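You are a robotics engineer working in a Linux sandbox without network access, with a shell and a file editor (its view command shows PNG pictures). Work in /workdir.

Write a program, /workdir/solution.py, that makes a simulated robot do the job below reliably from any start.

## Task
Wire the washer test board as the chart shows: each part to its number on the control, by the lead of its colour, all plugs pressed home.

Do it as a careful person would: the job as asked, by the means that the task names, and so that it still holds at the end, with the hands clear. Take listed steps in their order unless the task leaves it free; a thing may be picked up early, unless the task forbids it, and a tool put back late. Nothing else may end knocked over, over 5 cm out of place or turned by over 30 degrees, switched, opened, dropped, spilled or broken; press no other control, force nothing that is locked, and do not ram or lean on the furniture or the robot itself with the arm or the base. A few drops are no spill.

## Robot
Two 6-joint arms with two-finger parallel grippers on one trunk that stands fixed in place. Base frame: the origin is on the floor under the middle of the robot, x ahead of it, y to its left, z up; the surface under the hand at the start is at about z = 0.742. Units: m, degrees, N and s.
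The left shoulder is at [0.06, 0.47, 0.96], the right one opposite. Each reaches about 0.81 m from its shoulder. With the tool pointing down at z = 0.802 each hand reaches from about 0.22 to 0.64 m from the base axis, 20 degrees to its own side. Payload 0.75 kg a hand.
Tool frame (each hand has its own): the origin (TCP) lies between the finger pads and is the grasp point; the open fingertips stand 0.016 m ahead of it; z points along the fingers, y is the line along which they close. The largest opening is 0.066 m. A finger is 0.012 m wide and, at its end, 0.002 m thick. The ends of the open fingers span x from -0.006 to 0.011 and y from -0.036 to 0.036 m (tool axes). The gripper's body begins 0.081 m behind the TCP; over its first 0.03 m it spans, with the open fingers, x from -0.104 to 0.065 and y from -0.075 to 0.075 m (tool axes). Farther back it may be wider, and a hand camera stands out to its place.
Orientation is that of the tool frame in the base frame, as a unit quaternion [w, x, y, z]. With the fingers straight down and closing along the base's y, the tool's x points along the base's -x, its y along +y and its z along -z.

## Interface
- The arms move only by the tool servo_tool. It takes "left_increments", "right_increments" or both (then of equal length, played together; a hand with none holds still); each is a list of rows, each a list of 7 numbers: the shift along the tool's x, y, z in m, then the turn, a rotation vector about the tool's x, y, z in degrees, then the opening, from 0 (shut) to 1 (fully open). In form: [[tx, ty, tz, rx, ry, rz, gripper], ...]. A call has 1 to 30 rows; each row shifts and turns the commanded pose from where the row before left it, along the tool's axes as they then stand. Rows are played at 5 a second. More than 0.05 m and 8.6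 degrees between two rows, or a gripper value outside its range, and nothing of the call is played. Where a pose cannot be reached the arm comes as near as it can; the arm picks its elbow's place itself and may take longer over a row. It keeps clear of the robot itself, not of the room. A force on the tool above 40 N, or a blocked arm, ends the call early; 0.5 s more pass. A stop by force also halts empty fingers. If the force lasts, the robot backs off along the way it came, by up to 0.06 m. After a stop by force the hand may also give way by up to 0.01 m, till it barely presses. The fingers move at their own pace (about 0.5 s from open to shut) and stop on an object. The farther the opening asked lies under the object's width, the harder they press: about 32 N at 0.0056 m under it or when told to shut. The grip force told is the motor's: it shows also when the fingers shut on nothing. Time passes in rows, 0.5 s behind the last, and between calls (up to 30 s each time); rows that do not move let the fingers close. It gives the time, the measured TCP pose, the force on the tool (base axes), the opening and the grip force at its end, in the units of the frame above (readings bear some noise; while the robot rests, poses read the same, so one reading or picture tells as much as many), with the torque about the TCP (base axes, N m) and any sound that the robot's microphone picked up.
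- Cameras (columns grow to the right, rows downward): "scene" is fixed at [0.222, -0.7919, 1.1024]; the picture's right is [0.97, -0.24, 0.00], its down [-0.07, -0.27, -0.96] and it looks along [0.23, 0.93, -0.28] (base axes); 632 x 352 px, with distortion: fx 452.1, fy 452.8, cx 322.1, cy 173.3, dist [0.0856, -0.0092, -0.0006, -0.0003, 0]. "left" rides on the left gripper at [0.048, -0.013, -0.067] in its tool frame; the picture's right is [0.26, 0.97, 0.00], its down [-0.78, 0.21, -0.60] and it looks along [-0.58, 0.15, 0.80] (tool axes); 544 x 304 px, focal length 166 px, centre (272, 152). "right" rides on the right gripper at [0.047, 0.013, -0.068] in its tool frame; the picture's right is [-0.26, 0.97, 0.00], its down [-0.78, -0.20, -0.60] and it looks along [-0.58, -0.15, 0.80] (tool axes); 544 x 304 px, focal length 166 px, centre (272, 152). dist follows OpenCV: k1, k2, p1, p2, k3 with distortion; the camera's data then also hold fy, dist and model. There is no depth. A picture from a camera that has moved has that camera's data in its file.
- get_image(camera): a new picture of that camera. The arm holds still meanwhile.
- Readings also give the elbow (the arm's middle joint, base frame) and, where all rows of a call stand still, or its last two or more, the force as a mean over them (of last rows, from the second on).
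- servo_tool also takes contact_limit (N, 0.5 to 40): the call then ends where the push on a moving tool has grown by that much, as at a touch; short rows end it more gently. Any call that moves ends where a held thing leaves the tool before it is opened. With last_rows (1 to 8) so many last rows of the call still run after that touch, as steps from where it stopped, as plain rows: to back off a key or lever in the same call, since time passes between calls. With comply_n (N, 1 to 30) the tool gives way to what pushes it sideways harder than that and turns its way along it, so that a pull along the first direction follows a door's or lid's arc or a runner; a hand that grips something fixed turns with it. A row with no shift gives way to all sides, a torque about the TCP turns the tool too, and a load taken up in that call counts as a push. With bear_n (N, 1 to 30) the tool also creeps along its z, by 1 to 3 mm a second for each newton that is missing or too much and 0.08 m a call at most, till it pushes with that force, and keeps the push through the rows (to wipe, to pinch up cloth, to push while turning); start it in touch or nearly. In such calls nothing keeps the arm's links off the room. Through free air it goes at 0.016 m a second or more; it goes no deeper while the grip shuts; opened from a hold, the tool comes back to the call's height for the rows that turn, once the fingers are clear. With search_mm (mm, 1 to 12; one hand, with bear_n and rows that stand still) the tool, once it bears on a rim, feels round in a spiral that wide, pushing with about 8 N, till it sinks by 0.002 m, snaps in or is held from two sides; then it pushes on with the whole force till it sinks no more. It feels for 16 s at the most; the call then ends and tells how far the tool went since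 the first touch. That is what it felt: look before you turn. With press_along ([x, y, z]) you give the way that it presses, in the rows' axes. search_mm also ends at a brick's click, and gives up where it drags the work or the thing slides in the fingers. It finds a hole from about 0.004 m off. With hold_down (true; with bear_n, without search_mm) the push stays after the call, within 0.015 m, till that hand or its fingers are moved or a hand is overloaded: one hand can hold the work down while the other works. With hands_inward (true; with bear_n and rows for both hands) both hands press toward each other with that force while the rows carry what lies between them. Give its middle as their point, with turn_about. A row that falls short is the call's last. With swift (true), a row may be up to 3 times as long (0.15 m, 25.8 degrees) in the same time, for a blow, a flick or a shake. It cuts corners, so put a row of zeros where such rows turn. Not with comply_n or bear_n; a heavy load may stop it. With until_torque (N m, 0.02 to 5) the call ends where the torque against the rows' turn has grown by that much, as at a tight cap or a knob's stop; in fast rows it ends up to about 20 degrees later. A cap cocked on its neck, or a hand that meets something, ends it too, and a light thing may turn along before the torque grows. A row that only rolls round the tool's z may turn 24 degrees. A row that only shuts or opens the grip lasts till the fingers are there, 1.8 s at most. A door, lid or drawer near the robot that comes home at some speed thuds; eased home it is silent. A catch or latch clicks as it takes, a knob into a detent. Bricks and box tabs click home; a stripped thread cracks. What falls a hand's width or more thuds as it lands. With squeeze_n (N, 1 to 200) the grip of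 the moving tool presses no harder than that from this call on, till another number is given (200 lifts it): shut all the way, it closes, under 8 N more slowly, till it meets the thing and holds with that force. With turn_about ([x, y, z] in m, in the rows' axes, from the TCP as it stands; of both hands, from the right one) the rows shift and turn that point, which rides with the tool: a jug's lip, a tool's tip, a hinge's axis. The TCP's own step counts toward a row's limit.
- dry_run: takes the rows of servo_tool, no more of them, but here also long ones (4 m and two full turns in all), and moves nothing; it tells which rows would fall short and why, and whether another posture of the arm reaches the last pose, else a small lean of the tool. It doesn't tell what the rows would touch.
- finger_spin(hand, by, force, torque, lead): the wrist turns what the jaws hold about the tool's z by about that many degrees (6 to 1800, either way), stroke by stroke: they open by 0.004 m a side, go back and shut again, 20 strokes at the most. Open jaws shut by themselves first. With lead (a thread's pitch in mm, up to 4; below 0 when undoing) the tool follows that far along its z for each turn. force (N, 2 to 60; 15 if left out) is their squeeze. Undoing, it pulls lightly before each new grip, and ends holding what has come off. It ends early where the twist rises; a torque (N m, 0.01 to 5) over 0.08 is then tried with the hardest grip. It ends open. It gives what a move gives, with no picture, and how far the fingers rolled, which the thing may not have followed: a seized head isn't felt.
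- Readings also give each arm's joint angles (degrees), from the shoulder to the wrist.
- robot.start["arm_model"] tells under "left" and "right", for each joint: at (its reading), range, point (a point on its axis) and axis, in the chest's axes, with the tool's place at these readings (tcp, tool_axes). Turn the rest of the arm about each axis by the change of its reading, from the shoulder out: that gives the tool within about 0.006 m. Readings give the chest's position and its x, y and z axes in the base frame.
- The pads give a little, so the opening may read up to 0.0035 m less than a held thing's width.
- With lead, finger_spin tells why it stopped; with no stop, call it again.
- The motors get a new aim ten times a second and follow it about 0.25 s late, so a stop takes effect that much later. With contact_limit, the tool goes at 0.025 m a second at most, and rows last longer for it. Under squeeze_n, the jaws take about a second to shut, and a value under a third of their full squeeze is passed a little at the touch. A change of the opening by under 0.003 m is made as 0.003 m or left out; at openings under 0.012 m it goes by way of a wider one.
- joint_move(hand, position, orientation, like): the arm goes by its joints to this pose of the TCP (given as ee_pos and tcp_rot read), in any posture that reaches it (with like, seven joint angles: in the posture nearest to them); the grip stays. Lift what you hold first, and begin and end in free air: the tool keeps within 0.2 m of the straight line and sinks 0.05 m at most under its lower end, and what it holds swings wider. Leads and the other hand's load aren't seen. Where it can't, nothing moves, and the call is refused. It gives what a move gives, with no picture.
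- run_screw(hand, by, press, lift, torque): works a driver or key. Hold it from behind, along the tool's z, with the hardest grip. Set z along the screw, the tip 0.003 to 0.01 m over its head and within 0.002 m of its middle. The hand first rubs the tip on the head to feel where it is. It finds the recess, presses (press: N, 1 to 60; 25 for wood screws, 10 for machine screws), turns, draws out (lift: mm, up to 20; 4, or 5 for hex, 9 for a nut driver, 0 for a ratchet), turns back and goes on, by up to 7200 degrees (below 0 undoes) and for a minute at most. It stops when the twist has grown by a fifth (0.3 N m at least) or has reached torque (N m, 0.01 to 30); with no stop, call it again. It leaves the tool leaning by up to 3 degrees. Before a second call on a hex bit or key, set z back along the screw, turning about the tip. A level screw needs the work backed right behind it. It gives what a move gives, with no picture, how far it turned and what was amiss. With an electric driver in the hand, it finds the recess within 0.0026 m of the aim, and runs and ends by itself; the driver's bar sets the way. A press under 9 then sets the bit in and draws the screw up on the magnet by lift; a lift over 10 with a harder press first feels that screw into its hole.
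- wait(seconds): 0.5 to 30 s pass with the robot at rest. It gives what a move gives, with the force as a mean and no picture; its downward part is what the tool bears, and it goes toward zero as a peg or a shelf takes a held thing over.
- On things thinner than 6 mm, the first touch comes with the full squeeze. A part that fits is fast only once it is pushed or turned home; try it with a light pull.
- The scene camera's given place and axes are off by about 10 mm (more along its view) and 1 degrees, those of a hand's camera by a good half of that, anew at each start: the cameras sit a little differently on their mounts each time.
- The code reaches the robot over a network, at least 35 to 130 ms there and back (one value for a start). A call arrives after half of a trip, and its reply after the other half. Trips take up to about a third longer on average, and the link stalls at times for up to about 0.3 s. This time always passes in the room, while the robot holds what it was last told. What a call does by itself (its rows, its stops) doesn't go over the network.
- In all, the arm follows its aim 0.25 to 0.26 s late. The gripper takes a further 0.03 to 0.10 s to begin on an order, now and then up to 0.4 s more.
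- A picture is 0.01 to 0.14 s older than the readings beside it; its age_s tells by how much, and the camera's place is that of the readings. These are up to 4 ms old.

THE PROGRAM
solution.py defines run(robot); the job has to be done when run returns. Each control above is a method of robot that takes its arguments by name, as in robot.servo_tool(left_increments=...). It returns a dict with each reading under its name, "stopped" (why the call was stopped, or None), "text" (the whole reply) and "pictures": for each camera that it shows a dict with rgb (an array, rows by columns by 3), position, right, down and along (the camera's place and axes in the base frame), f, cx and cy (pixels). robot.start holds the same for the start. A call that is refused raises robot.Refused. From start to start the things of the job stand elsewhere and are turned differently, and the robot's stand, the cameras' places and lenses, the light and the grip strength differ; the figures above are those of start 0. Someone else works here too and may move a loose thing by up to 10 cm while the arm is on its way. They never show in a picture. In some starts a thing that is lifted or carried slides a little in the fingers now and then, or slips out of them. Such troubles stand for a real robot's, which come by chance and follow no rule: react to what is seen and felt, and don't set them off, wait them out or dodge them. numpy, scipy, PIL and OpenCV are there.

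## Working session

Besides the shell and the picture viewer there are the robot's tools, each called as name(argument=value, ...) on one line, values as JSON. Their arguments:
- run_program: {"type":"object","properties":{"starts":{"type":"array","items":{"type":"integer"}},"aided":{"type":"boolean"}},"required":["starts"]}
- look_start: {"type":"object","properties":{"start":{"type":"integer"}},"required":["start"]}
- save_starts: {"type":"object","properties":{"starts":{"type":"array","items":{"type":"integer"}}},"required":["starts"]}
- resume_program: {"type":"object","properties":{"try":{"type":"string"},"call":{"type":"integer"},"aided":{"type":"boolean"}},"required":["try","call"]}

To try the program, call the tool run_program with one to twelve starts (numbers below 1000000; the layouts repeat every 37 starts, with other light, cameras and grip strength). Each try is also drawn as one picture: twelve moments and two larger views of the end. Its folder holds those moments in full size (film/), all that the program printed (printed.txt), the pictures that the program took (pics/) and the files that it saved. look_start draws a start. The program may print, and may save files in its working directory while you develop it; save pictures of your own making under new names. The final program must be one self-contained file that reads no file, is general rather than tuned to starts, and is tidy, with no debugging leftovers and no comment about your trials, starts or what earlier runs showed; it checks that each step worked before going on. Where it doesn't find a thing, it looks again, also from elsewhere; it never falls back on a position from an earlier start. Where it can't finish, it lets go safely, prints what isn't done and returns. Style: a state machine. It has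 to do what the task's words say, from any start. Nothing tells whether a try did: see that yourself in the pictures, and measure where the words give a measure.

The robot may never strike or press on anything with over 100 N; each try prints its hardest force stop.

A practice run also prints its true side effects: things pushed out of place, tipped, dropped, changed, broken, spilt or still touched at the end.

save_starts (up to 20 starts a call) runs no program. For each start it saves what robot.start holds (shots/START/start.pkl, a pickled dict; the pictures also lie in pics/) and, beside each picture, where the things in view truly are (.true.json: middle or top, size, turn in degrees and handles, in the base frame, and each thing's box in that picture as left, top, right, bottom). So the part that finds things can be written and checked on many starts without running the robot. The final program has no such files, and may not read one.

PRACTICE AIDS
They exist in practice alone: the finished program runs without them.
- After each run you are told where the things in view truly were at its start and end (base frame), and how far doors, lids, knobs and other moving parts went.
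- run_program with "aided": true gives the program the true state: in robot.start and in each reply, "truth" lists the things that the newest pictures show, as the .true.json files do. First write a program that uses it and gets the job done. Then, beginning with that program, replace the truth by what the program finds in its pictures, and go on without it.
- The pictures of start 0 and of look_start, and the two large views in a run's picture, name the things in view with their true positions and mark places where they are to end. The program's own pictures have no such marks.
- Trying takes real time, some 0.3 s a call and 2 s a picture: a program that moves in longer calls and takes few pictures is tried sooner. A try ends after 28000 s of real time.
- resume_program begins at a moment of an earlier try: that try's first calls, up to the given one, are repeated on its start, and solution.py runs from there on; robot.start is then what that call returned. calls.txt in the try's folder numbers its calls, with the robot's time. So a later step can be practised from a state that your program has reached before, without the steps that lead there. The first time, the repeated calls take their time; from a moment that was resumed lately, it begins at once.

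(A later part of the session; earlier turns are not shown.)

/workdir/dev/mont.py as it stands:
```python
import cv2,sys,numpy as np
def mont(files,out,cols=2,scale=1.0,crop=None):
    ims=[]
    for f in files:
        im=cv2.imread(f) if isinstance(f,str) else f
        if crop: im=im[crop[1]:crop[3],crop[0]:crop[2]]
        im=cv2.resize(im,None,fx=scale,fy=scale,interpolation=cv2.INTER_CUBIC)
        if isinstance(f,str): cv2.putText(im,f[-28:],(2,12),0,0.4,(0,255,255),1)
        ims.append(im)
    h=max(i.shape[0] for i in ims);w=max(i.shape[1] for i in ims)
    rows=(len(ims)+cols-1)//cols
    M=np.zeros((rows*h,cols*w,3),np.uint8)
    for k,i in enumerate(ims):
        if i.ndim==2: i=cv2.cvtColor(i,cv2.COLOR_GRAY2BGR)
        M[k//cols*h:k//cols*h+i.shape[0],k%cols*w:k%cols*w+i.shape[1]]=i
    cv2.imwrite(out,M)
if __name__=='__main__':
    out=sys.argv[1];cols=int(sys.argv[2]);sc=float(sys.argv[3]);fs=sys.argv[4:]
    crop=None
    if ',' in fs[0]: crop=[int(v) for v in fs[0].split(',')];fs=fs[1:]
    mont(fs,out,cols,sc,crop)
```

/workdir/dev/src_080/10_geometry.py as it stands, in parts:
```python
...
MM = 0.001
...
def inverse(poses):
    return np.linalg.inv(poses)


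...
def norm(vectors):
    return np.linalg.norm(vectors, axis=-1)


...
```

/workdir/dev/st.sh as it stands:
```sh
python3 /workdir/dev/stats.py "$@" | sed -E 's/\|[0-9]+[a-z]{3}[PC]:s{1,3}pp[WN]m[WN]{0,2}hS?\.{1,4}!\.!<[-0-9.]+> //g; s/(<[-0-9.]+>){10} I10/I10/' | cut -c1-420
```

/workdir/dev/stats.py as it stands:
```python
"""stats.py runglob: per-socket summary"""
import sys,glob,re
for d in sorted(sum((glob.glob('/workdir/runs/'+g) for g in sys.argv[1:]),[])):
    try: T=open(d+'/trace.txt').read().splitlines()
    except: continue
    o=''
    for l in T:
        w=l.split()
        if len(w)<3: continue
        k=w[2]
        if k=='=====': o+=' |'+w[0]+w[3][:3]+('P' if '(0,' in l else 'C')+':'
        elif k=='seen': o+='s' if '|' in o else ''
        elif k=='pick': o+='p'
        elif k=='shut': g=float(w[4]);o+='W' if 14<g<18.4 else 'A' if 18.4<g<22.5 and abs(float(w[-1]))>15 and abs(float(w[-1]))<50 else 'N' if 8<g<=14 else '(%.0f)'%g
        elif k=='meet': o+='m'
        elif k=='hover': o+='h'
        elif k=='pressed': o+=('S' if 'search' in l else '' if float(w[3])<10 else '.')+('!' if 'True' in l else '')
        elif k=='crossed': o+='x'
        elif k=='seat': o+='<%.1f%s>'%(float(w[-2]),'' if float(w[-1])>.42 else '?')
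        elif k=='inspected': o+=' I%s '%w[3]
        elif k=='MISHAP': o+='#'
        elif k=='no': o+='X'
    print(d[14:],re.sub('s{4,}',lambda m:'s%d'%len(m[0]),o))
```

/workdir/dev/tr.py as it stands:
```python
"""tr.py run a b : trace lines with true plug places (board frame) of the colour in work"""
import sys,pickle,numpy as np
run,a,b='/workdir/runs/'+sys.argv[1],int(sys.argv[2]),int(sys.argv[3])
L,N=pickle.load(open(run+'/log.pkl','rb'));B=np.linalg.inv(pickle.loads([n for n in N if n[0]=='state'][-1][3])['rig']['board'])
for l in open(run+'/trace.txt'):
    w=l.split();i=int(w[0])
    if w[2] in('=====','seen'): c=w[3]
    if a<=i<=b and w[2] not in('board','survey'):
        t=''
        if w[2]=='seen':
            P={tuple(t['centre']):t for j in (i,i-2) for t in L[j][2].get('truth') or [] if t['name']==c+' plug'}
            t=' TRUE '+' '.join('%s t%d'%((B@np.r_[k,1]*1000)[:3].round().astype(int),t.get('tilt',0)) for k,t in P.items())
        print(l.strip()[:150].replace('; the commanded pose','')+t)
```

run_program(starts=[2026,2015,2005,2033,2007,2000,2003,2010,2012,2018,2021,2030], aided=true)

```text
start 2026: the program ran to its end; ended at 1218 s after 683 calls; force stops 0; side effects: none; picture: runs/085_start2026/film.png
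truly, at the start (base frame, m): yellow lead middle [0.46, 0.395, 0.736]; yellow plug middle [0.478, 0.292, 0.738], turned -156.0 degrees; yellow plug middle [0.523, 0.308, 0.738], turned -156.0 degrees; red lead middle [0.315, -0.35, 0.735]; red plug middle [0.31, -0.244, 0.738], turned -11.0 degrees; red plug middle [0.357, -0.253, 0.738], turned -11.0 degrees; blue lead middle [0.323, 0.364, 0.735]; blue plug middle [0.3, 0.26, 0.738], turned -179.0 degrees; blue plug middle [0.348, 0.261, 0.738], turned -179.0 degrees; green lead middle [0.469, -0.38, 0.735]; green plug middle [0.409, -0.293, 0.738], turned 22.0 degrees; green plug middle [0.453, -0.276, 0.738], turned 22.0 degrees; black lead middle [0.402, 0.37, 0.736]; black plug middle [0.388, 0.265, 0.738], turned -175.0 degrees; black plug middle [0.435, 0.27, 0.738], turned -172.0 degrees; wiring chart middle [0.715, 0.076, 0.865], turned -91.0 degrees
truly, at the end (base frame, m): yellow lead middle [0.469, 0.128, 0.802]; yellow plug middle [0.37, 0.156, 0.789], turned 89.0 degrees; yellow plug middle [0.504, 0.064, 0.789], turned 91.0 degrees; red lead middle [0.436, 0.08, 0.796]; red plug middle [0.504, 0.116, 0.789], turned 89.0 degrees; red plug middle [0.37, 0.084, 0.789], turned -91.0 degrees; blue lead middle [0.446, -0.017, 0.805]; blue plug middle [0.369, 0.012, 0.79], turned -90.0 degrees; blue plug middle [0.503, -0.04, 0.79], turned -90.0 degrees; green lead middle [0.456, -0.096, 0.795]; green plug middle [0.503, -0.092, 0.789], turned -91.0 degrees; green plug middle [0.369, -0.06, 0.789], turned 90.0 degrees; black lead middle [0.446, -0.049, 0.803]; black plug middle [0.369, -0.132, 0.79], turned -91.0 degrees; black plug middle [0.503, 0.011, 0.79], turned -90.0 degrees
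real 1727 s, cpu 106 s, pics 182, rss 280 MB

start 2015: the program ran to its end; ended at 1324 s after 733 calls; force stops 0; side effects: none; picture: runs/085_start2015/film.png
truly, at the start (base frame, m): yellow lead middle [0.609, 0.254, 0.749]; yellow plug middle [0.604, 0.148, 0.752], turned -169.0 degrees; yellow plug middle [0.651, 0.157, 0.752], turned -169.0 degrees; red lead middle [0.4, -0.405, 0.75]; red plug middle [0.341, -0.315, 0.752], turned 19.0 degrees; red plug middle [0.388, -0.302, 0.752], turned 22.0 degrees; blue lead middle [0.386, 0.299, 0.749]; blue plug middle [0.347, 0.2, 0.752], turned 172.0 degrees; blue plug middle [0.395, 0.194, 0.752], turned 172.0 degrees; green lead middle [0.443, -0.446, 0.75]; green plug middle [0.471, -0.344, 0.753], turned -27.0 degrees; green plug middle [0.509, -0.365, 0.752], turned -26.0 degrees; black lead middle [0.524, 0.252, 0.749]; black plug middle [0.49, 0.152, 0.752], turned 174.0 degrees; black plug middle [0.537, 0.147, 0.752], turned 174.0 degrees; wiring chart middle [0.754, -0.182, 0.879], turned -116.0 degrees
truly, at the end (base frame, m): yellow lead middle [0.527, 0.01, 0.83]; yellow plug middle [0.442, 0.075, 0.804], turned 83.0 degrees; yellow plug middle [0.565, -0.033, 0.804], turned 83.0 degrees; red lead middle [0.532, 0.012, 0.822]; red plug middle [0.571, 0.02, 0.804], turned 85.0 degrees; red plug middle [0.434, 0.004, 0.804], turned -97.0 degrees; blue lead middle [0.51, -0.113, 0.824]; blue plug middle [0.553, -0.135, 0.804], turned -97.0 degrees; blue plug middle [0.426, -0.068, 0.804], turned -98.0 degrees; green lead middle [0.497, -0.187, 0.809]; green plug middle [0.547, -0.187, 0.804], turned -96.0 degrees; green plug middle [0.418, -0.14, 0.804], turned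 84.0 degrees; black lead middle [0.484, -0.15, 0.827]; black plug middle [0.409, -0.211, 0.804], turned -97.0 degrees; black plug middle [0.559, -0.084, 0.804], turned -97.0 degrees
real 1694 s, cpu 109 s, pics 192, rss 281 MB

start 2005: the program ran to its end; ended at 1226 s after 666 calls; force stops 0; side effects: none; picture: runs/085_start2005/film.png
truly, at the start (base frame, m): yellow lead middle [0.514, 0.393, 0.739]; yellow plug middle [0.491, 0.29, 0.743], turned -179.0 degrees; yellow plug middle [0.539, 0.29, 0.743], turned -179.0 degrees; red lead middle [0.303, -0.344, 0.739]; red plug middle [0.242, -0.257, 0.743], turned 22.0 degrees; red plug middle [0.286, -0.239, 0.743], turned 22.0 degrees; blue lead middle [0.251, 0.363, 0.739]; blue plug middle [0.228, 0.259, 0.743], turned -179.0 degrees; blue plug middle [0.276, 0.26, 0.743], turned -179.0 degrees; green lead middle [0.454, -0.323, 0.739]; green plug middle [0.431, -0.22, 0.743], turned -1.0 degrees; green plug middle [0.479, -0.22, 0.743], turned -1.0 degrees; black lead middle [0.376, 0.395, 0.739]; black plug middle [0.375, 0.289, 0.743], turned -168.0 degrees; black plug middle [0.422, 0.299, 0.743], turned -168.0 degrees
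truly, at the end (base frame, m): yellow lead middle [0.457, 0.149, 0.824]; yellow plug middle [0.356, 0.161, 0.794], turned 86.0 degrees; yellow plug middle [0.485, 0.063, 0.794], turned -92.0 degrees; red lead middle [0.422, 0.098, 0.815]; red plug middle [0.489, 0.115, 0.794], turned 87.0 degrees; red plug middle [0.353, 0.09, 0.794], turned -93.0 degrees; blue lead middle [0.431, -0.042, 0.833]; blue plug middle [0.348, 0.018, 0.794], turned -94.0 degrees; blue plug middle [0.48, -0.041, 0.794], turned -94.0 degrees; green lead middle [0.436, -0.046, 0.806]; green plug middle [0.345, -0.054, 0.794], turned 88.0 degrees; green plug middle [0.477, -0.093, 0.794], turned 87.0 degrees; black lead middle [0.397, -0.036, 0.831]; black plug middle [0.482, 0.01, 0.794], turned -93.0 degrees; black plug middle [0.341, -0.126, 0.794], turned -93.0 degrees
real 1597 s, cpu 92 s, pics 174, rss 268 MB

start 2033: the program ran to its end; ended at 1632 s after 903 calls; force stops 1, the hardest at 40 N; side effects: none; picture: runs/085_start2033/film.png
truly, at the start (base frame, m): yellow lead middle [0.57, 0.334, 0.751]; yellow plug middle [0.524, 0.239, 0.755], turned 168.0 degrees; yellow plug middle [0.571, 0.228, 0.755], turned 168.0 degrees; red lead middle [0.393, -0.38, 0.751]; red plug middle [0.367, -0.277, 0.755], turned 1.0 degrees; red plug middle [0.415, -0.276, 0.755], turned 1.0 degrees; blue lead middle [0.364, 0.326, 0.752]; blue plug middle [0.305, 0.244, 0.755], turned 159.0 degrees; blue plug middle [0.321, 0.229, 0.755], turned 146.0 degrees; green lead middle [0.509, -0.402, 0.751]; green plug middle [0.498, -0.297, 0.755], turned -7.0 degrees; green plug middle [0.546, -0.303, 0.755], turned -7.0 degrees; black lead middle [0.414, 0.311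, 0.752]; black plug middle [0.391, 0.208, 0.755], turned 180.0 degrees; black plug middle [0.436, 0.208, 0.755], turned -180.0 degrees
truly, at the end (base frame, m): yellow lead middle [0.489, 0.076, 0.838]; yellow plug middle [0.392, 0.094, 0.806], turned 92.0 degrees; yellow plug middle [0.529, 0.006, 0.806], turned 93.0 degrees; red lead middle [0.491, 0.054, 0.831]; red plug middle [0.527, 0.058, 0.806], turned -87.0 degrees; red plug middle [0.395, 0.022, 0.806], turned -89.0 degrees; blue lead middle [0.496, -0.045, 0.824]; blue plug middle [0.397, -0.05, 0.806], turned 92.0 degrees; blue plug middle [0.533, -0.097, 0.807], turned -90.0 degrees; green lead middle [0.495, -0.105, 0.838]; green plug middle [0.534, -0.149, 0.806], turned 92.0 degrees; green plug middle [0.399, -0.122, 0.806], turned 93.0 degrees; black lead middle [0.478, -0.099, 0.829]; black plug middle [0.402, -0.194, 0.806], turned 92.0 degrees; black plug middle [0.531, -0.046, 0.806], turned -89.0 degrees
In rake: stopped in row 10 (left hand): the force on the tool passed its limit at 40 N (the readings are from after the stop); the commanded pose is now the measured one
real 2110 s, cpu 143 s, pics 219, rss 283 MB

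start 2007: the program ran to its end; ended at 1303 s after 692 calls; force stops 0; side effects: none; picture: runs/085_start2007/film.png
truly, at the start (base frame, m): yellow lead middle [0.528, 0.329, 0.747]; yellow plug middle [0.518, 0.224, 0.75], turned -172.0 degrees; yellow plug middle [0.566, 0.23, 0.75], turned -172.0 degrees; red lead middle [0.459, -0.39, 0.748]; red plug middle [0.388, -0.309, 0.75], turned 30.0 degrees; red plug middle [0.433, -0.29, 0.75], turned 30.0 degrees; blue lead middle [0.279, 0.325, 0.747]; blue plug middle [0.284, 0.219, 0.75], turned -164.0 degrees; blue plug middle [0.33, 0.232, 0.75], turned -164.0 degrees; green lead middle [0.516, -0.403, 0.747]; green plug middle [0.484, -0.305, 0.75], turned 3.0 degrees; green plug middle [0.528, -0.296, 0.75], turned 5.0 degrees; black lead middle [0.461, 0.362, 0.747]; black plug middle [0.416, 0.265, 0.75], turned 168.0 degrees; black plug middle [0.463, 0.255, 0.75], turned 168.0 degrees; wiring chart middle [0.689, -0.014, 0.876], turned -87.0 degrees
truly, at the end (base frame, m): yellow lead middle [0.487, 0.096, 0.839]; yellow plug middle [0.394, 0.12, 0.801], turned 92.0 degrees; yellow plug middle [0.531, 0.032, 0.802], turned 93.0 degrees; red lead middle [0.469, 0.094, 0.812]; red plug middle [0.529, 0.085, 0.801], turned 93.0 degrees; red plug middle [0.396, 0.048, 0.801], turned 91.0 degrees; blue lead middle [0.489, -0.055, 0.853]; blue plug middle [0.399, -0.025, 0.801], turned 93.0 degrees; blue plug middle [0.535, -0.071, 0.801], turned -87.0 degrees; green lead middle [0.498, -0.113, 0.818]; green plug middle [0.537, -0.123, 0.802], turned -88.0 degrees; green plug middle [0.401, -0.096, 0.802], turned 92.0 degrees; black lead middle [0.469, -0.11, 0.826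]; black plug middle [0.533, -0.02, 0.801], turned 91.0 degrees; black plug middle [0.404, -0.168, 0.802], turned -88.0 degrees
In lift: stopped in row 4 (left hand): the held thing left the tool; the commanded pose is now the measured one
real 1659 s, cpu 101 s, pics 176, rss 274 MB

start 2000: the program ran to its end; ended at 1259 s after 688 calls; force stops 0; side effects: none; picture: runs/085_start2000/film.png
truly, at the start (base frame, m): yellow lead middle [0.476, 0.286, 0.746]; yellow plug middle [0.447, 0.184, 0.749], turned 177.0 degrees; yellow plug middle [0.495, 0.182, 0.749], turned 177.0 degrees; red lead middle [0.269, -0.414, 0.746]; red plug middle [0.246, -0.311, 0.749], turned 0.0 degrees; red plug middle [0.294, -0.311, 0.749], turned 0.0 degrees; blue lead middle [0.264, 0.291, 0.746]; blue plug middle [0.234, 0.189, 0.749], turned 177.0 degrees; blue plug middle [0.282, 0.186, 0.749], turned 177.0 degrees; green lead middle [0.416, -0.461, 0.746]; green plug middle [0.405, -0.356, 0.749], turned -7.0 degrees; green plug middle [0.452, -0.361, 0.749], turned -7.0 degrees; black lead middle [0.363, 0.28, 0.746]; black plug middle [0.355, 0.174, 0.749], turned -171.0 degrees; black plug middle [0.403, 0.181, 0.749], turned -171.0 degrees; wiring chart middle [0.667, 0.025, 0.876], turned -79.0 degrees
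truly, at the end (base frame, m): yellow lead middle [0.408, 0.004, 0.883]; yellow plug middle [0.474, -0.021, 0.802], turned -92.0 degrees; yellow plug middle [0.343, 0.074, 0.801], turned 88.0 degrees; red lead middle [0.413, 0.011, 0.81]; red plug middle [0.476, 0.031, 0.801], turned 88.0 degrees; red plug middle [0.34, 0.003, 0.801], turned -92.0 degrees; blue lead middle [0.444, -0.08, 0.826]; blue plug middle [0.338, -0.069, 0.801], turned 89.0 degrees; blue plug middle [0.47, -0.125, 0.801], turned -92.0 degrees; green lead middle [0.421, -0.181, 0.808]; green plug middle [0.468, -0.176, 0.801], turned -92.0 degrees; green plug middle [0.336, -0.141, 0.801], turned 89.0 degrees; black lead middle [0.408, -0.141, 0.825]; black plug middle [0.333, -0.213, 0.801], turned -93.0 degrees; black plug middle [0.472, -0.073, 0.801], turned -92.0 degrees
real 1706 s, cpu 99 s, pics 176, rss 268 MB

start 2003: the program ran to its end; ended at 1308 s after 707 calls; force stops 0; side effects: none; picture: runs/085_start2003/film.png
truly, at the start (base frame, m): yellow lead middle [0.541, 0.414, 0.74]; yellow plug middle [0.528, 0.309, 0.743], turned -174.0 degrees; yellow plug middle [0.576, 0.314, 0.743], turned -174.0 degrees; red lead middle [0.323, -0.339, 0.74]; red plug middle [0.314, -0.234, 0.743], turned -8.0 degrees; red plug middle [0.362, -0.241, 0.743], turned -8.0 degrees; blue lead middle [0.278, 0.361, 0.74]; blue plug middle [0.272, 0.255, 0.743], turned -170.0 degrees; blue plug middle [0.32, 0.263, 0.743], turned -170.0 degrees; green lead middle [0.455, -0.315, 0.74]; green plug middle [0.441, -0.21, 0.743], turned -5.0 degrees; green plug middle [0.488, -0.215, 0.743], turned -5.0 degrees; black lead middle [0.456, 0.399, 0.74]; black plug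 middle [0.429, 0.296, 0.743], turned 178.0 degrees; black plug middle [0.477, 0.295, 0.743], turned 178.0 degrees; wiring chart middle [0.734, 0.027, 0.87], turned -95.0 degrees
truly, at the end (base frame, m): yellow lead middle [0.494, 0.149, 0.808]; yellow plug middle [0.395, 0.181, 0.795], turned 88.0 degrees; yellow plug middle [0.527, 0.086, 0.795], turned 89.0 degrees; red lead middle [0.466, 0.083, 0.816]; red plug middle [0.394, 0.109, 0.795], turned -90.0 degrees; red plug middle [0.528, 0.138, 0.795], turned -91.0 degrees; blue lead middle [0.45, 0.008, 0.815]; blue plug middle [0.525, -0.018, 0.795], turned -92.0 degrees; blue plug middle [0.392, 0.037, 0.795], turned -91.0 degrees; green lead middle [0.496, -0.021, 0.812]; green plug middle [0.523, -0.07, 0.795], turned 90.0 degrees; green plug middle [0.391, -0.035, 0.795], turned 89.0 degrees; black lead middle [0.427, -0.01, 0.824]; black plug middle [0.389, -0.106, 0.795], turned -91.0 degrees; black plug middle [0.526, 0.034, 0.795], turned -91.0 degrees
real 1813 s, cpu 111 s, pics 184, rss 271 MB

start 2010: the program ran to its end; ended at 1317 s after 769 calls; force stops 0; side effects: none; picture: runs/085_start2010/film.png
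truly, at the start (base frame, m): yellow lead middle [0.589, 0.345, 0.752]; yellow plug middle [0.595, 0.24, 0.755], turned -163.0 degrees; yellow plug middle [0.641, 0.253, 0.755], turned -163.0 degrees; red lead middle [0.369, -0.363, 0.752]; red plug middle [0.402, -0.262, 0.755], turned -31.0 degrees; red plug middle [0.443, -0.287, 0.755], turned -31.0 degrees; blue lead middle [0.369, 0.305, 0.755]; blue plug middle [0.302, 0.22, 0.755], turned 152.0 degrees; blue plug middle [0.348, 0.204, 0.755], turned 153.0 degrees; green lead middle [0.625, -0.356, 0.752]; green plug middle [0.591, -0.256, 0.755], turned 5.0 degrees; green plug middle [0.639, -0.251, 0.755], turned 5.0 degrees; black lead middle [0.41, 0.334, 0.752]; black plug middle [0.45, 0.237, 0.755], turned -146.0 degrees; black plug middle [0.49, 0.264, 0.755], turned -146.0 degrees
truly, at the end (base frame, m): yellow lead middle [0.539, 0.105, 0.848]; yellow plug middle [0.435, 0.122, 0.807], turned 93.0 degrees; yellow plug middle [0.575, 0.039, 0.807], turned 94.0 degrees; red lead middle [0.526, 0.065, 0.82]; red plug middle [0.44, 0.05, 0.807], turned -86.0 degrees; red plug middle [0.572, 0.091, 0.807], turned -86.0 degrees; blue lead middle [0.517, -0.076, 0.817]; blue plug middle [0.444, -0.022, 0.807], turned 94.0 degrees; blue plug middle [0.582, -0.064, 0.807], turned -86.0 degrees; green lead middle [0.542, -0.127, 0.814]; green plug middle [0.45, -0.094, 0.807], turned 94.0 degrees; green plug middle [0.586, -0.116, 0.807], turned 93.0 degrees; black lead middle [0.528, -0.103, 0.829]; black plug middle [0.455, -0.166, 0.807], turned -86.0 degrees; black plug middle [0.578, -0.013, 0.807], turned 94.0 degrees
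In lift: stopped in row 4 (left hand): the held thing left the tool; the commanded pose is now the measured one
real 1654 s, cpu 103 s, pics 192, rss 275 MB

start 2012: the program ran to its end; ended at 1527 s after 885 calls; force stops 1, the hardest at 57 N; side effects: none; picture: runs/085_start2012/film.png
truly, at the start (base frame, m): yellow lead middle [0.474, 0.373, 0.739]; yellow plug middle [0.493, 0.269, 0.742], turned -156.0 degrees; yellow plug middle [0.537, 0.288, 0.742], turned -156.0 degrees; red lead middle [0.306, -0.317, 0.739]; red plug middle [0.287, -0.213, 0.742], turned -3.0 degrees; red plug middle [0.335, -0.216, 0.742], turned -3.0 degrees; blue lead middle [0.222, 0.369, 0.739]; blue plug middle [0.239, 0.264, 0.742], turned 177.0 degrees; green lead middle [0.431, -0.374, 0.739]; green plug middle [0.389, -0.276, 0.742], turned 10.0 degrees; green plug middle [0.437, -0.268, 0.742], turned 10.0 degrees; black lead middle [0.382, 0.414, 0.739]; black plug middle [0.359, 0.31, 0.742], turned -179.0 degrees; black plug middle [0.407, 0.31, 0.742], turned -179.0 degrees; wiring chart middle [0.688, 0.085, 0.869], turned -93.0 degrees
truly, at the end (base frame, m): yellow lead middle [0.426, 0.158, 0.83]; yellow plug middle [0.326, 0.165, 0.794], turned 89.0 degrees; yellow plug middle [0.458, 0.071, 0.793], turned -90.0 degrees; red lead middle [0.422, 0.114, 0.805]; red plug middle [0.324, 0.093, 0.793], turned 89.0 degrees; red plug middle [0.459, 0.123, 0.794], turned 89.0 degrees; blue lead middle [0.423, 0.006, 0.812]; blue plug middle [0.323, 0.021, 0.794], turned 89.0 degrees; blue plug middle [0.456, -0.033, 0.793], turned -91.0 degrees; green lead middle [0.419, -0.064, 0.815]; green plug middle [0.455, -0.085, 0.794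], turned -91.0 degrees; green plug middle [0.322, -0.051, 0.793], turned 90.0 degrees; black lead middle [0.385, -0.058, 0.829]; black plug middle [0.457, 0.018, 0.794], turned -92.0 degrees; black plug middle [0.32, -0.123, 0.793], turned -92.0 degrees
In pick: stopped in row 4 (right hand): the force on the tool passed its limit at 57 N (the readings are from after the stop); the commanded pose is now the measured one
real 1917 s, cpu 159 s, pics 261, rss 292 MB

start 2018: the program ran to its end; ended at 1265 s after 721 calls; force stops 0; side effects: none; picture: runs/085_start2018/film.png
truly, at the start (base frame, m): yellow lead middle [0.555, 0.368, 0.737]; yellow plug middle [0.555, 0.263, 0.74], turned -167.0 degrees; yellow plug middle [0.602, 0.274, 0.74], turned -167.0 degrees; red lead middle [0.322, -0.326, 0.737]; red plug middle [0.328, -0.221, 0.74], turned -16.0 degrees; red plug middle [0.374, -0.234, 0.74], turned -16.0 degrees; blue lead middle [0.321, 0.388, 0.737]; blue plug middle [0.352, 0.286, 0.74], turned -150.0 degrees; blue plug middle [0.394, 0.31, 0.74], turned -150.0 degrees; green lead middle [0.648, -0.33, 0.737]; green plug middle [0.567, -0.261, 0.74], turned 37.0 degrees; green plug middle [0.606, -0.233, 0.74], turned 37.0 degrees; black lead middle [0.448, 0.375, 0.737]; black plug middle [0.45, 0.269, 0.74], turned -166.0 degrees; black plug middle [0.496, 0.28, 0.74], turned -166.0 degrees; wiring chart middle [0.749, -0.017, 0.867], turned -91.0 degrees
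truly, at the end (base frame, m): yellow lead middle [0.545, 0.144, 0.813]; yellow plug middle [0.444, 0.169, 0.791], turned 91.0 degrees; yellow plug middle [0.58, 0.081, 0.792], turned 92.0 degrees; red lead middle [0.51, 0.072, 0.817]; red plug middle [0.446, 0.097, 0.791], turned -87.0 degrees; red plug middle [0.579, 0.133, 0.792], turned -88.0 degrees; blue lead middle [0.532, -0.021, 0.798]; blue plug middle [0.448, 0.025, 0.791], turned 92.0 degrees; blue plug middle [0.584, -0.023, 0.791], turned -89.0 degrees; green lead middle [0.541, -0.083, 0.8]; green plug middle [0.451, -0.047, 0.791], turned 92.0 degrees; green plug middle [0.584, -0.074, 0.793], turned 92.0 degrees; black lead middle [0.5, -0.033, 0.837]; black plug middle [0.453, -0.119, 0.792], turned -88.0 degrees; black plug middle [0.582, 0.029, 0.791], turned 92.0 degrees
real 1630 s, cpu 123 s, pics 205, rss 274 MB

start 2021: the program ran to its end; ended at 1790 s after 1081 calls; force stops 0; side effects: none; picture: runs/085_start2021/film.png
truly, at the start (base frame, m): yellow lead middle [0.483, 0.419, 0.738]; yellow plug middle [0.457, 0.317, 0.741], turned 179.0 degrees; yellow plug middle [0.505, 0.316, 0.741], turned 179.0 degrees; red lead middle [0.452, -0.284, 0.738]; red plug middle [0.364, -0.225, 0.741], turned 42.0 degrees; red plug middle [0.4, -0.192, 0.741], turned 43.0 degrees; blue lead middle [0.22, 0.426, 0.738]; blue plug middle [0.22, 0.32, 0.741], turned -167.0 degrees; blue plug middle [0.266, 0.331, 0.741], turned -167.0 degrees; green lead middle [0.447, -0.31, 0.741]; green plug middle [0.481, -0.21, 0.742], turned -32.0 degrees; green plug middle [0.522, -0.235, 0.742], turned -32.0 degrees; black lead middle [0.349, 0.421, 0.738]; black plug middle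 [0.341, 0.315, 0.741], turned -171.0 degrees; black plug middle [0.388, 0.322, 0.741], turned -171.0 degrees; wiring chart middle [0.642, 0.223, 0.868], turned -84.0 degrees
truly, at the end (base frame, m): yellow lead middle [0.435, 0.187, 0.809]; yellow plug middle [0.337, 0.198, 0.793], turned 96.0 degrees; yellow plug middle [0.481, 0.122, 0.793], turned -83.0 degrees; red lead middle [0.411, 0.124, 0.801]; red plug middle [0.475, 0.174, 0.793], turned 95.0 degrees; red plug middle [0.346, 0.127, 0.793], turned -83.0 degrees; blue lead middle [0.484, -0.024, 0.783]; blue plug middle [0.596, -0.055, 0.744], turned -83.0 degrees; blue plug middle [0.493, 0.019, 0.793], turned -84.0 degrees; green lead middle [0.463, 0.011, 0.812]; green plug middle [0.499, -0.033, 0.793], turned 97.0 degrees; green plug middle [0.362, -0.017, 0.793], turned 98.0 degrees; black lead middle [0.431, 0.006, 0.808]; black plug middle [0.487, 0.07, 0.793], turned 97.0 degrees; black plug middle [0.371, -0.088, 0.793], turned -82.0 degrees; wiring chart middle [0.642, 0.223, 0.868], turned -84.0 degrees
Not done: the blue lead is not plugged into the water valve.
real 1994 s, cpu 202 s, pics 378, rss 344 MB

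start 2030: the program ran to its end; ended at 1329 s after 752 calls; force stops 0; side effects: none; picture: runs/085_start2030/film.png
truly, at the start (base frame, m): yellow lead middle [0.602, 0.268, 0.738]; yellow plug middle [0.562, 0.17, 0.741], turned 171.0 degrees; yellow plug middle [0.61, 0.163, 0.741], turned 171.0 degrees; red lead middle [0.388, -0.457, 0.738]; red plug middle [0.356, -0.357, 0.741], turned 4.0 degrees; red plug middle [0.404, -0.353, 0.741], turned 4.0 degrees; blue lead middle [0.235, 0.325, 0.738]; blue plug middle [0.268, 0.22, 0.741], turned -151.0 degrees; blue plug middle [0.302, 0.25, 0.743], turned -155.0 degrees; green lead middle [0.497, -0.418, 0.738]; green plug middle [0.466, -0.317, 0.741], turned 4.0 degrees; green plug middle [0.514, -0.313, 0.741], turned 4.0 degrees; black lead middle [0.332, 0.267, 0.738]; black plug middle [0.364, 0.165, 0.741], turned -151.0 degrees; black plug middle [0.405, 0.19, 0.741], turned -148.0 degrees; wiring chart middle [0.712, -0.129, 0.868], turned -78.0 degrees
truly, at the end (base frame, m): yellow lead middle [0.434, 0.002, 0.818]; yellow plug middle [0.359, 0.067, 0.793], turned -88.0 degrees; yellow plug middle [0.496, -0.02, 0.793], turned -89.0 degrees; red lead middle [0.463, -0.008, 0.807]; red plug middle [0.494, 0.032, 0.793], turned -88.0 degrees; red plug middle [0.361, -0.005, 0.793], turned -89.0 degrees; blue lead middle [0.456, -0.11, 0.815]; blue plug middle [0.499, -0.125, 0.793], turned -89.0 degrees; blue plug middle [0.363, -0.077, 0.793], turned -89.0 degrees; green lead middle [0.452, -0.117, 0.82]; green plug middle [0.5, -0.176, 0.793], turned -90.0 degrees; green plug middle [0.365, -0.149, 0.793], turned 92.0 degrees; black lead middle [0.429, -0.156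, 0.81]; black plug middle [0.497, -0.073, 0.793], turned 92.0 degrees; black plug middle [0.368, -0.221, 0.793], turned -88.0 degrees
In hand_over: the plug has turned between the fingers
real 1742 s, cpu 110 s, pics 211, rss 285 MB
```

```bash
cd /workdir; sh dev/st.sh '085_*' | cut -c1-300; head -20 dev/hist.py | cut -c1-200; python3 dev/hist.py 085_start2021 blue P | head -40 | cut -c1-220
```

```text
085_start2000  |47greP:sppWm(19)WWh..!.!<-0.0> |220bluP:spp(19)mWWh..!.!<-0.0> |273blaP:sppWmWhhS...!.!<1.8>W......<0.4> |581yelC:sppWmWWhS...!.!<0.3>I10 
085_start2003  |310blaC:ssppNmNmNWhhShS.....!.!<1.5>W......<0.8> |604yelC:sppNmWWh.!.!<0.5><1.5><1.2>I10 
085_start2005  |210bluP:spp(19)mWWh.!.!<-0.3> |422redC:ssppWmWWhS......<1.5>W.!.!<0.7> |562yelC:sppWmWWh.!.!<-0.3><1.0>I10 
085_start2007  |165bluC:sppW# |186bluC:sppWmWh...!.!<4.8>W......<0.3> |590yelC:sppWmWWh..!.!<0.9><0.7>I10 
085_start2010  |336blaC:ssppWmW(21)Wh...!.!<0.3> |462redC:sppN# |484redC:sppNmWWhh....mWWh..!.!<0.1> |664yelC:sppNmNWh.!.!<0.2><0.2>I10 
085_start2012  |332blaC:s11p# |406blaC:s14 |497blaC:sss |585redC:sppNmNWhh...!.!<0.3> |778blaC:ssppWmWh..!.!<0.2><0.8>I10 
085_start2015  |47greP:sppWm(21)WWh.!.!<-0.1> |395redP:ssspp(0) |489redC:ssppNmNWh..!.!<1.9>W......<0.1> |628yelC:sppWmWh..!.!<0.6><-0.1>I10 
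085_start2018  |320blaC:s11ppNmNmWWh..!.!<0.1> |448redP:sppWm(19)Wh..!.!<0.2> |620yelC:sppNmWWh..!.!<0.2>I10 
085_start2021  |160bluC:sppWm(21)Wh.!.!<-0.2> |216bluP:ss |228bluP:ss |240bluP:s7 |337blaC:s8ppNmWhS!.!<0.1> |430redP:sppWmWhh.....!.!<3.5>W......<-0.2> |679bluP:s8 |752bluP:s7 |824bluP:s14 |928bluP:s15p<0.5><0.4><-0.6><0.0><1.1><0.0><-0.1><-1.0><-0.3> I9 
085_start2026  |257blaP:sppWmWhhSh.!.!<0.3> |329blaC:sssppNmNmWWh..!.!<0.7> |583yelC:sppNmNWh..!.!<0.0>I10 
085_start2030  |159bluC:ssppWmWhShS..!.!<0.5> |553yelP:sppWm#X |637yelC:sssppNmNWh..!.!<0.5>I10 
085_start2033  |101greC:sppWmWWhh....h.!.!<0.4> |181bluC:sppWX |269bluP:sspp(18)mNWh..!.!<-0.1> |329blaP:ssppNX |360blaP:sspp(5) |396blaP:ss |413blaC:ss# |432blaC:sssppNmWh......hhhhSh..!.!<-0.6> |806blaP:spp(19)mNWh.!.!<-0.3>I10 
"""hist.py run colour P|C : true height history of the plug at that socket"""
exec(open('/workdir/dev/load.py').read())
d='/workdir/runs/'+sys.argv[1];c=sys.argv[2];s=SOCKETS[c]['PC'.index(sys.argv[3])]
L,N=pickle.load(open(d+'/log.pkl','rb'));B=inverse(pickle.loads([n for n in N if n[0]=='state'][-1][3])['rig']['board'])
last=None;out=[]
for i,(n,k,o) in enumerate(L):
    for t in o.get('truth') or []:
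        if t['name']==c+' plug':
            p=(B@np.r_[t['centre'],1])[:3]/MM
            if norm(p[:2]-s)<8 and p[2]<20:
                v=(round(t['centre'][2]*1000),round(t['tilt']/2)*2)
                if v!=last: out.append('%d:%d/%d'%(i,*v))
                last=v
print(sys.argv[1:],*out)
['085_start2021', 'blue', 'P']
```

```bash
cd /workdir && cat > dev/where.py <<'E'
"""where.py run colour a b : true board places of a colour's plugs, when they change"""
exec(open('/workdir/dev/load.py').read())
d='/workdir/runs/'+sys.argv[1];c=sys.argv[2]
L,N=pickle.load(open(d+'/log.pkl','rb'));S=[n for n in N if n[0]=='state'];B=inverse(pickle.loads(S[-1][3])['rig']['board'])
seen=[]
for i,(n,k,o) in enumerate(L):
    if not int(sys.argv[3])<=i<=int(sys.argv[4]): continue
    P=[(B@np.r_[t['centre'],1])[:3]/MM for t in o.get('truth') or [] if t['name']==c+' plug']
    if any(all(norm(p-q)>6 for q in seen) for p in P):
        print(i,[s[1] for s in S if s[2]<i][-1:],*[p.round().astype(int) for p in P]);seen=P+seen[:1]
E
python3 dev/where.py 085_start2021 blue 160 1100; python3 dev/tr.py 085_start2021 160 300 | cut -c1-200 | grep -v "held\|pressed\|hover" | head -50
```

```text
160 ['check'] [-96 278 -39] [-49 283 -39]
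178 ['lift'] [-96 278 -39] [-44 267  18]
180 ['meet'] [-66  80 103] [ 21  41 439]
181 ['hand_over'] [-59  49 100] [ 21  40 440]
195 ['hand_over'] [-61  54 103] [ 21  40 439]
200 ['carry'] [ 128 -388   89] [  77 -374  343]
201 ['carry'] [ 111 -352   80] [  76 -378  342]
202 ['carry'] [  87 -325   76] [  76 -378  341]
203 ['carry'] [ 223 -136  -36] [135 -55 109]
205 ['carry'] [ 228 -139  -37] [138 -53  53]
207 ['insert'] [ 231 -139  -37] [138 -54  35]
208 ['insert'] [ 231 -139  -37] [139 -54  26]
209 ['insert'] [ 231 -139  -37] [138 -54  19]
210 ['insert'] [ 231 -139  -37] [138 -54  13]
160 t293 ===== blue (134.7, -52) right
167 t303 seen blue [-55 285 -39 76] [-103 279 -40 76] [-105 281 -37 37] [-103 280 -39 36] [-55 285 -39 36] TRUE [-96 278 -39] t90 [-49 283 -39] t90
169 t307 pick left 0.785 0.778 [-55 285 -38] [57 2.4 -1.5] [-143 -0.0 110]
171 t309 pick left 0.778 0.799 [-55 285 -38] [57 2.6 -1.9] [-143 -0.0 110]
176 t314 straddle 0 [-0.1 -0.1 0.4]
177 t315 shut left 17 [14.1 -0.0 13.9] -105 0.0461
179 t317 meet 1.97 [11.0 41 444] [-0.0 -1.0 0.2] 0.0613 [25 9.8 80 85 81 -5.4] [75 23 72 -107 44 13.6]
187 t338 shut right 20.7 [6.2 -1.1 14.1] 35.1 0.0748
194 t344 shut right 17 [6.1 0.7 15.8] 34.8 -0.0958
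214 t389 seat (134.7, -52) -0.242 0.696
216 t398 ===== blue (0, 0) left
222 t404 seen blue [228 -137 -40 56] [225 -138 -39 39] [229 -137 -40 42] [225 -136 -37 27] [217 -173 -17.7 21] TRUE [ 231 -140  -36] t82 [138 -54  13] t0
228 t411 seen blue [227 -138 -39 63] [228 -137 -40 32] [225 -139 -38 40] [215 -158 -11.0 36] [212 -167 2.9 35] TRUE [ 231 -140  -36] t82 [138 -54  13] t0
228 t411 rake 123 47.4 right [242 -152 -47] [184 -96 -47]
228 t411 ===== blue (0, 0) left
234 t419 seen blue [228 -137 -40 59] [227 -137 -40 32] [225 -143 -34 27] [230 -139 -39 26] [231 -137 -43 24] TRUE [ 231 -140  -36] t82 [138 -54  13] t0
240 t426 seen blue [228 -137 -40 57] [217 -155 -13.9 34] [227 -138 -39 29] [225 -139 -40 27] [232 -138 -40 29] TRUE [ 231 -140  -36] t82 [138 -54  13] t0
240 t426 rake 245 46.2 right [243 -151 -47] [185 -96 -47]
240 t426 ===== blue (0, 0) left
246 t434 seen blue [228 -137 -40 55] [227 -138 -39 30] [226 -138 -41 26] [232 -137 -43 22] [220 -164 -12.1 20] TRUE [ 231 -140  -36] t82 [138 -54  13] t0
252 t440 seen blue [226 -139 -37 53] [224 -133 -42 25] [225 -139 -39 31] [210 -165 0.8 32] [216 -156 -13.7 36] TRUE [ 231 -140  -36] t82 [138 -54  13] t0
258 t448 seen blue [228 -138 -40 54] [206 -163 6.2 22] [226 -138 -38 27] [229 -139 -41 29] [216 -152 -14.7 24] TRUE [ 231 -140  -36] t82 [138 -54  13] t0
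264 t455 seen blue [229 -133 -42 47] [228 -135 -41 35] [225 -141 -37 43] [226 -133 -38 12.5] [215 -144 -30 33] TRUE [ 231 -140  -36] t82 [138 -54  13] t0
271 t466 seen blue [226 -135 -37 49] [227 -140 -40 43] [300 110 3.6 34] [325 97 -19.2 22] [317 115 -40 35] TRUE [ 231 -140  -36] t82 [138 -54  13] t0
278 t478 seen blue [142 -44 6.2 16.8] [164 -26 -15.0 35] [168 -22 -14.4 33] [163 -21 -15.5 29] TRUE [ 231 -140  -36] t82 [138 -54  13] t0
285 t488 seen blue [227 -139 -40 58] [227 -140 -41 42] [307 128 -41 26] [277 138 7.7 33] [300 122 -41 36] TRUE [ 231 -140  -36] t82 [138 -54  13] t0
285 t488 rake 367 48.1 right [242 -153 -47] [184 -97 -47]
286 t494 ===== black (0, -144) right
292 t502 seen black [17.5 260 -40 74] [65 263 -39 75] [18.9 264 -32 45] [-125 258 -39 18.4] [16.3 259 -42 32] TRUE [ 23 258 -39] t90 [ 71 260 -39] t90
294 t506 pick left 0.752 0.312 [65 262 -39] [57 -2.4 0.2] [-143 -0.0 110]
296 t507 pick left 0.758 0.314 [65 263 -38] [57 -2.5 0.1] [-143 -0.0 110]
```

View /workdir/runs/085_start2021/film.png

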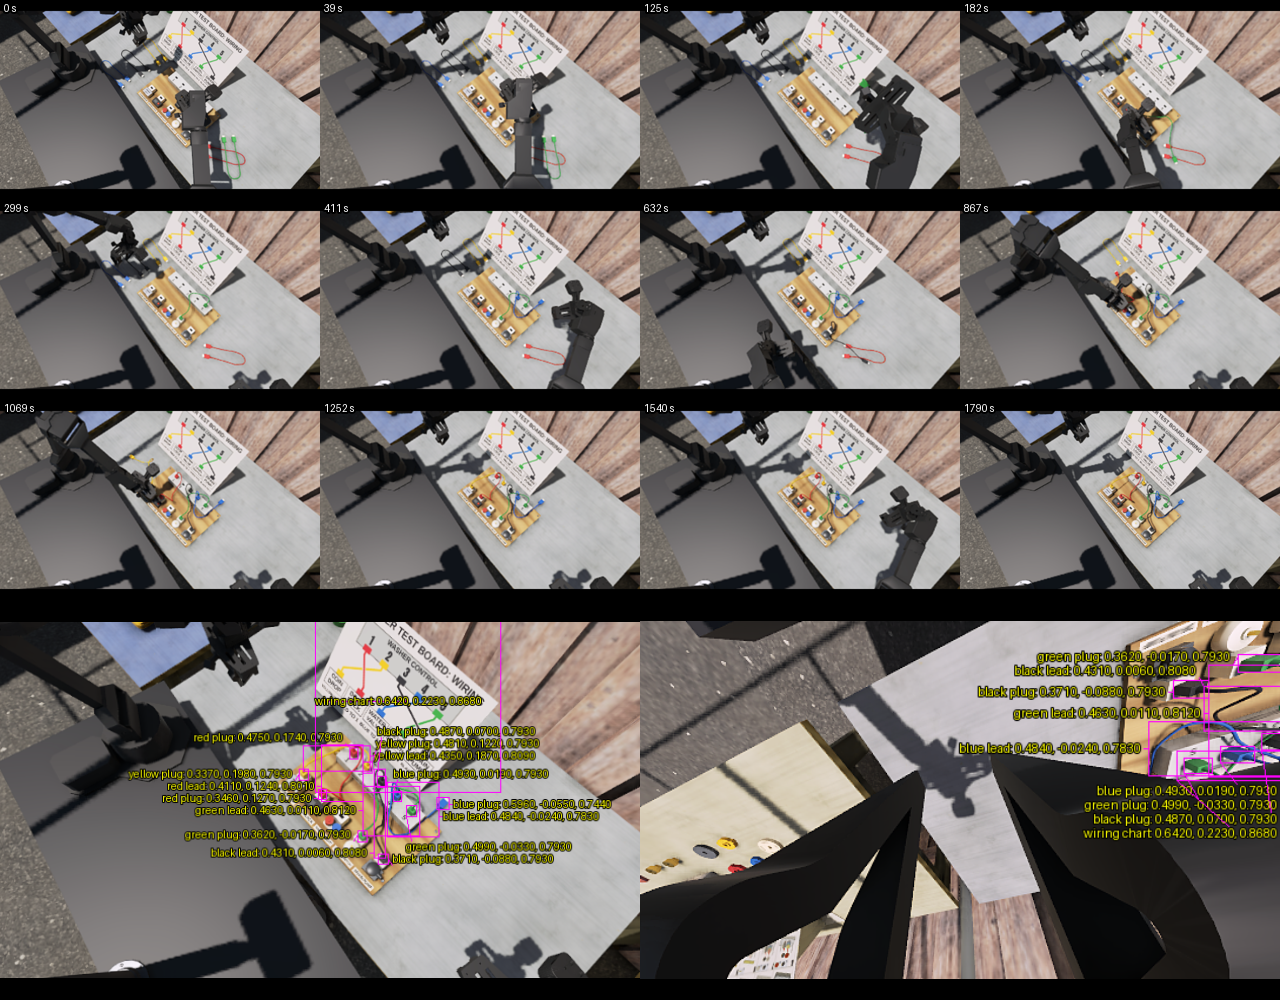

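```bash
cd /workdir && python3 dev/where.py 085_start2012 black 300 800 | head -24; python3 dev/tr.py 085_start2012 332 530 | cut -c1-150 | grep -v "held\|pressed\|hover\|seen" | head -20;  python3 dev/tr.py 085_start2012 332 530 | grep seen | awk '{print $1,$5,$6,$7,$8}' | tr '\n' ';'; echo; echo; python3 dev/where.py 085_start2033 black 150 460 | head -24; python3 dev/tr.py 085_start2033 181 460 | cut -c1-150 | grep -v "held\|pressed\|hover\|seen" | head -50
```

```text
300 ['lift'] [ 28 289 -39] [ 71 276  17]
301 ['meet'] [-80  -5 115] [ 26  83 446]
302 ['meet'] [-66  27 111] [ 26  73 450]
303 ['hand_over'] [-52  57 105] [ 26  73 450]
306 ['hand_over'] [-48  70 105] [ 26  73 450]
307 ['hand_over'] [-46  76 104] [ 26  73 450]
308 ['hand_over'] [-49  79 110] [ 27  73 450]
312 ['hand_over'] [-55  80 111] [ 27  73 450]
314 ['carry'] [ -41 -280  111] [  -2 -410  340]
315 ['carry'] [ -23 -314   96] [  -4 -421  335]
316 ['carry'] [   0 -358   82] [  -4 -421  335]
317 ['carry'] [  21 -209  -30] [  -2 -146  105]
319 ['carry'] [  21 -213  -34] [  -2 -143   53]
321 ['insert'] [  23 -209  -36] [  -4 -145   34]
322 ['insert'] [  23 -209  -36] [  -4 -143   24]
325 ['insert'] [  23 -209  -36] [  -4 -144   17]
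496 ['rake'] [  28 -223  -35] [  -4 -144   12]
519 ['rake'] [  30 -235  -35] [  -4 -144   12]
520 ['rake'] [  37 -234  -35] [  -4 -144   12]
538 ['pick'] [  34 -229  -39] [  -4 -144   12]
543 ['pick'] [  49 -251  -34] [  -4 -144   12]
545 ['pick'] [  55 -251  -38] [  -4 -144   12]
548 ['pick'] [  97 -264  -39] [  -4 -144   12]
332 t600 ===== black (134.7, 0) left
402 t701 pick right 0.511 6.09 [26 -209 -35] [24 -52 -1.4] [-95 87 55]
403 t703 STOP stopped in row 4 (right hand): the force on the tool passed its limit at 57 N (the readings are from after the stop)
403 t703 MISHAP pick stopped in row 4 (right hand): the force on the tool passed its limit at 57 N (the readings are from after the stop); the command
406 t714 ===== black (134.7, 0) left
491 t829 rake 19.3 0.744 right [36 -193 -47] [8.2 -268 -47]
495 t840 stroke 18
497 t845 ===== black (134.7, 0) left
515 t868 rake 20 1.61 right [45 -210 -47] [-13.4 -265 -47]
518 t876 stroke 18
520 t881 ===== red (0, 72) left
338 [27 -205 -41 41];344 [26 -210 -33 47];350 [26 -209 -36 50];356 [26 -209 -35 48];362 [26 -212 -37 37];368 [-89 -188 -38 19.8];374 [26 -85 -26 22];381 [-161 134 8.4 18.2];387 [25 154 -12.9 23];393 [-166 297 -10.7 32];399 [108 369 -40 16.0];412 [29 -212 -34 54];418 [17.8 -195 -34 36];424 [32 -203 -43 30];430 [31 -215 -36 22];436 [16.8 -243 -43 30];442 [-9.9 -138 2.3 24];449 [-164 133 3.8 22];455 [-25 103 -10.7 50];461 [-165 119 -40 17.1];467 [-156 167 -22 13.3];473 [-168 295 -11.1 41];479 [-169 397 -19.6 17.6];485 [-107 438 -35 17.7];491 [108 373 -39 27];503 [31 -222 -38 47];509 [30 -223 -36 49];515 [31 -222 -38 52];526 [56 -203 -36 52];

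150 ['insert'] [  0 259 -38] [ 45 257 -38]
209 ['put_down'] [  6 235 -38] [ 36 235 -38]
232 ['meet'] [ 59 214 -34] [ 36 227 -35]
354 ['pick'] [ 68 203 -35] [ 44 209 -35]
355 ['pick'] [ 73 206 -35] [ 53 206 -35]
356 ['lift'] [ 78 193  18] [ 58 192  17]
358 ['put_down'] [ 25 237   4] [  7 232   0]
359 ['put_down'] [ 19 230 -33] [  7 212 -35]
383 ['pick'] [ 15 237 -35] [  7 212 -35]
385 ['pick'] [ 24 220 -34] [  7 212 -35]
412 ['rake'] [  6 249 -34] [ -3 239 -35]
429 ['rake'] [  0 265 -34] [-11 258 -35]
457 ['pick'] [-10 284 -35] [-11 259 -35]
181 t322 ===== blue (134.7, -52) right
190 t337 pick left 0.729 0.231 [-82 298 -38] [57 -2.8 -1.1] [-150 -0.0 100]
192 t338 pick left 0.735 0.354 [-82 298 -37] [56 -9.4 -1.6] [-147 6.4 98]
195 t342 straddle 0 [0.2 -1.8 11.4]
203 t349 straddle -0.033 [-0.2 -0.7 1.2]
204 t351 blocked [12.8 28 1.1]
204 t351 eased [1.0 21 17.6]
206 t354 shut left 16.6 [-13.4 -2.0 3.1] -115 6.58
208 t355 no handover
211 t371 ===== blue (134.7, -52) right
219 t382 pick left 0.748 0.294 [-31 245 -40] [-57 1.1 -1.5] [0.0 112 -0.0]
221 t383 pick left 0.768 0.315 [-31 245 -39] [-57 1.7 -1.0] [-0.0 112 -0.0]
228 t390 straddle 0 [-1.1 -0.6 0.6]
229 t391 shut left 17 [11.9 -0.7 17.1] -113 -0.0764
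231 t392 meet 2.14 [-40 134 459] [-0.0 -1.0 0.2] 0.0622 [27 11.5 73 83 83 -4.9] [75 19.4 72 -103 46 8.0]
242 t413 shut right 16.9 [5.6 0.2 14.5] 27.5 -0.2
267 t464 seat (134.7, -52) -0.505 0.571
269 t472 ===== blue (0, 0) right
283 t492 pick right 0.694 3.93 [222 -196 -39] [57 -0.9 -8.4] [5.2 -60 9.1]
285 t494 pick right 0.671 3.86 [221 -196 -38] [57 -0.1 -8.5] [5.2 -60 9.1]
290 t499 straddle 0 [-0.2 -0.2 0.2]
291 t500 shut right 18.5 [6.3 0.0 14.2] 60 -10.1
293 t501 meet 2.46 [12.7 -12.3 184] [1.0 0.3 0.1] 0.201 [36 23 80 37 63 80] [40 40 73 84 62 -29] [27 32 82 72 77 53]
300 t523 shut left 11 [-3.7 1.8 19.0] 135 90
307 t530 shut right 17 [6.0 -0.3 14.6] 29.8 -0.0328
327 t566 seat (0, 0) -0.0935 0.661
329 t574 ===== black (0, -144) right
344 t598 pick left 0.671 3.25 [38 225 -37] [0.2 -57 3.1] [-80 80 62]
346 t599 pick left 0.677 3.27 [38 226 -35] [0.2 -57 1.9] [-80 80 62]
348 t602 straddle 0 [0.3 -1.7 15.2]
353 t608 straddle -0.033 [-0.6 -0.1 -0.4]
355 t616 shut left 12.1 [14.5 0.8 13.0] -105 -89.9
357 t617 no handover
360 t631 ===== black (0, -144) right
374 t653 pick left 0.628 5.47 [9.9 211 -37] [-0.9 -57 0.6] [-86 -66 -76]
376 t655 pick left 0.597 5.38 [9.7 211 -37] [-1.1 -57 0.8] [-86 -66 -76]
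382 t662 blocked [3.8 -2.4 5.9]
382 t662 straddle 0 [-3.5 0.3 6.5]
384 t665 straddle -0.033 [0.2 2.4 18.8]
391 t672 blocked [2.4 -0.9 5.5]
391 t672 straddle 0.015 [-1.5 0.1 5.9]
392 t673 blocked [10.0 -12.2 5.4]
392 t673 eased [13.1 -11.9 13.5]
394 t678 shut left 5.1 [-24 0.2 19.2] 94.3 -75.7
396 t687 ===== black (0, -144) right
408 t705 rake 19.1 1.02 left [17.8 191 -47] [-10.6 266 -47]
411 t713 stroke 19.3
413 t717 ===== black (134.7, 0) right
425 t731 rake 15.3 0.597 left [7.5 218 -47] [-23 292 -47]
428 t739 stroke 17.7
```

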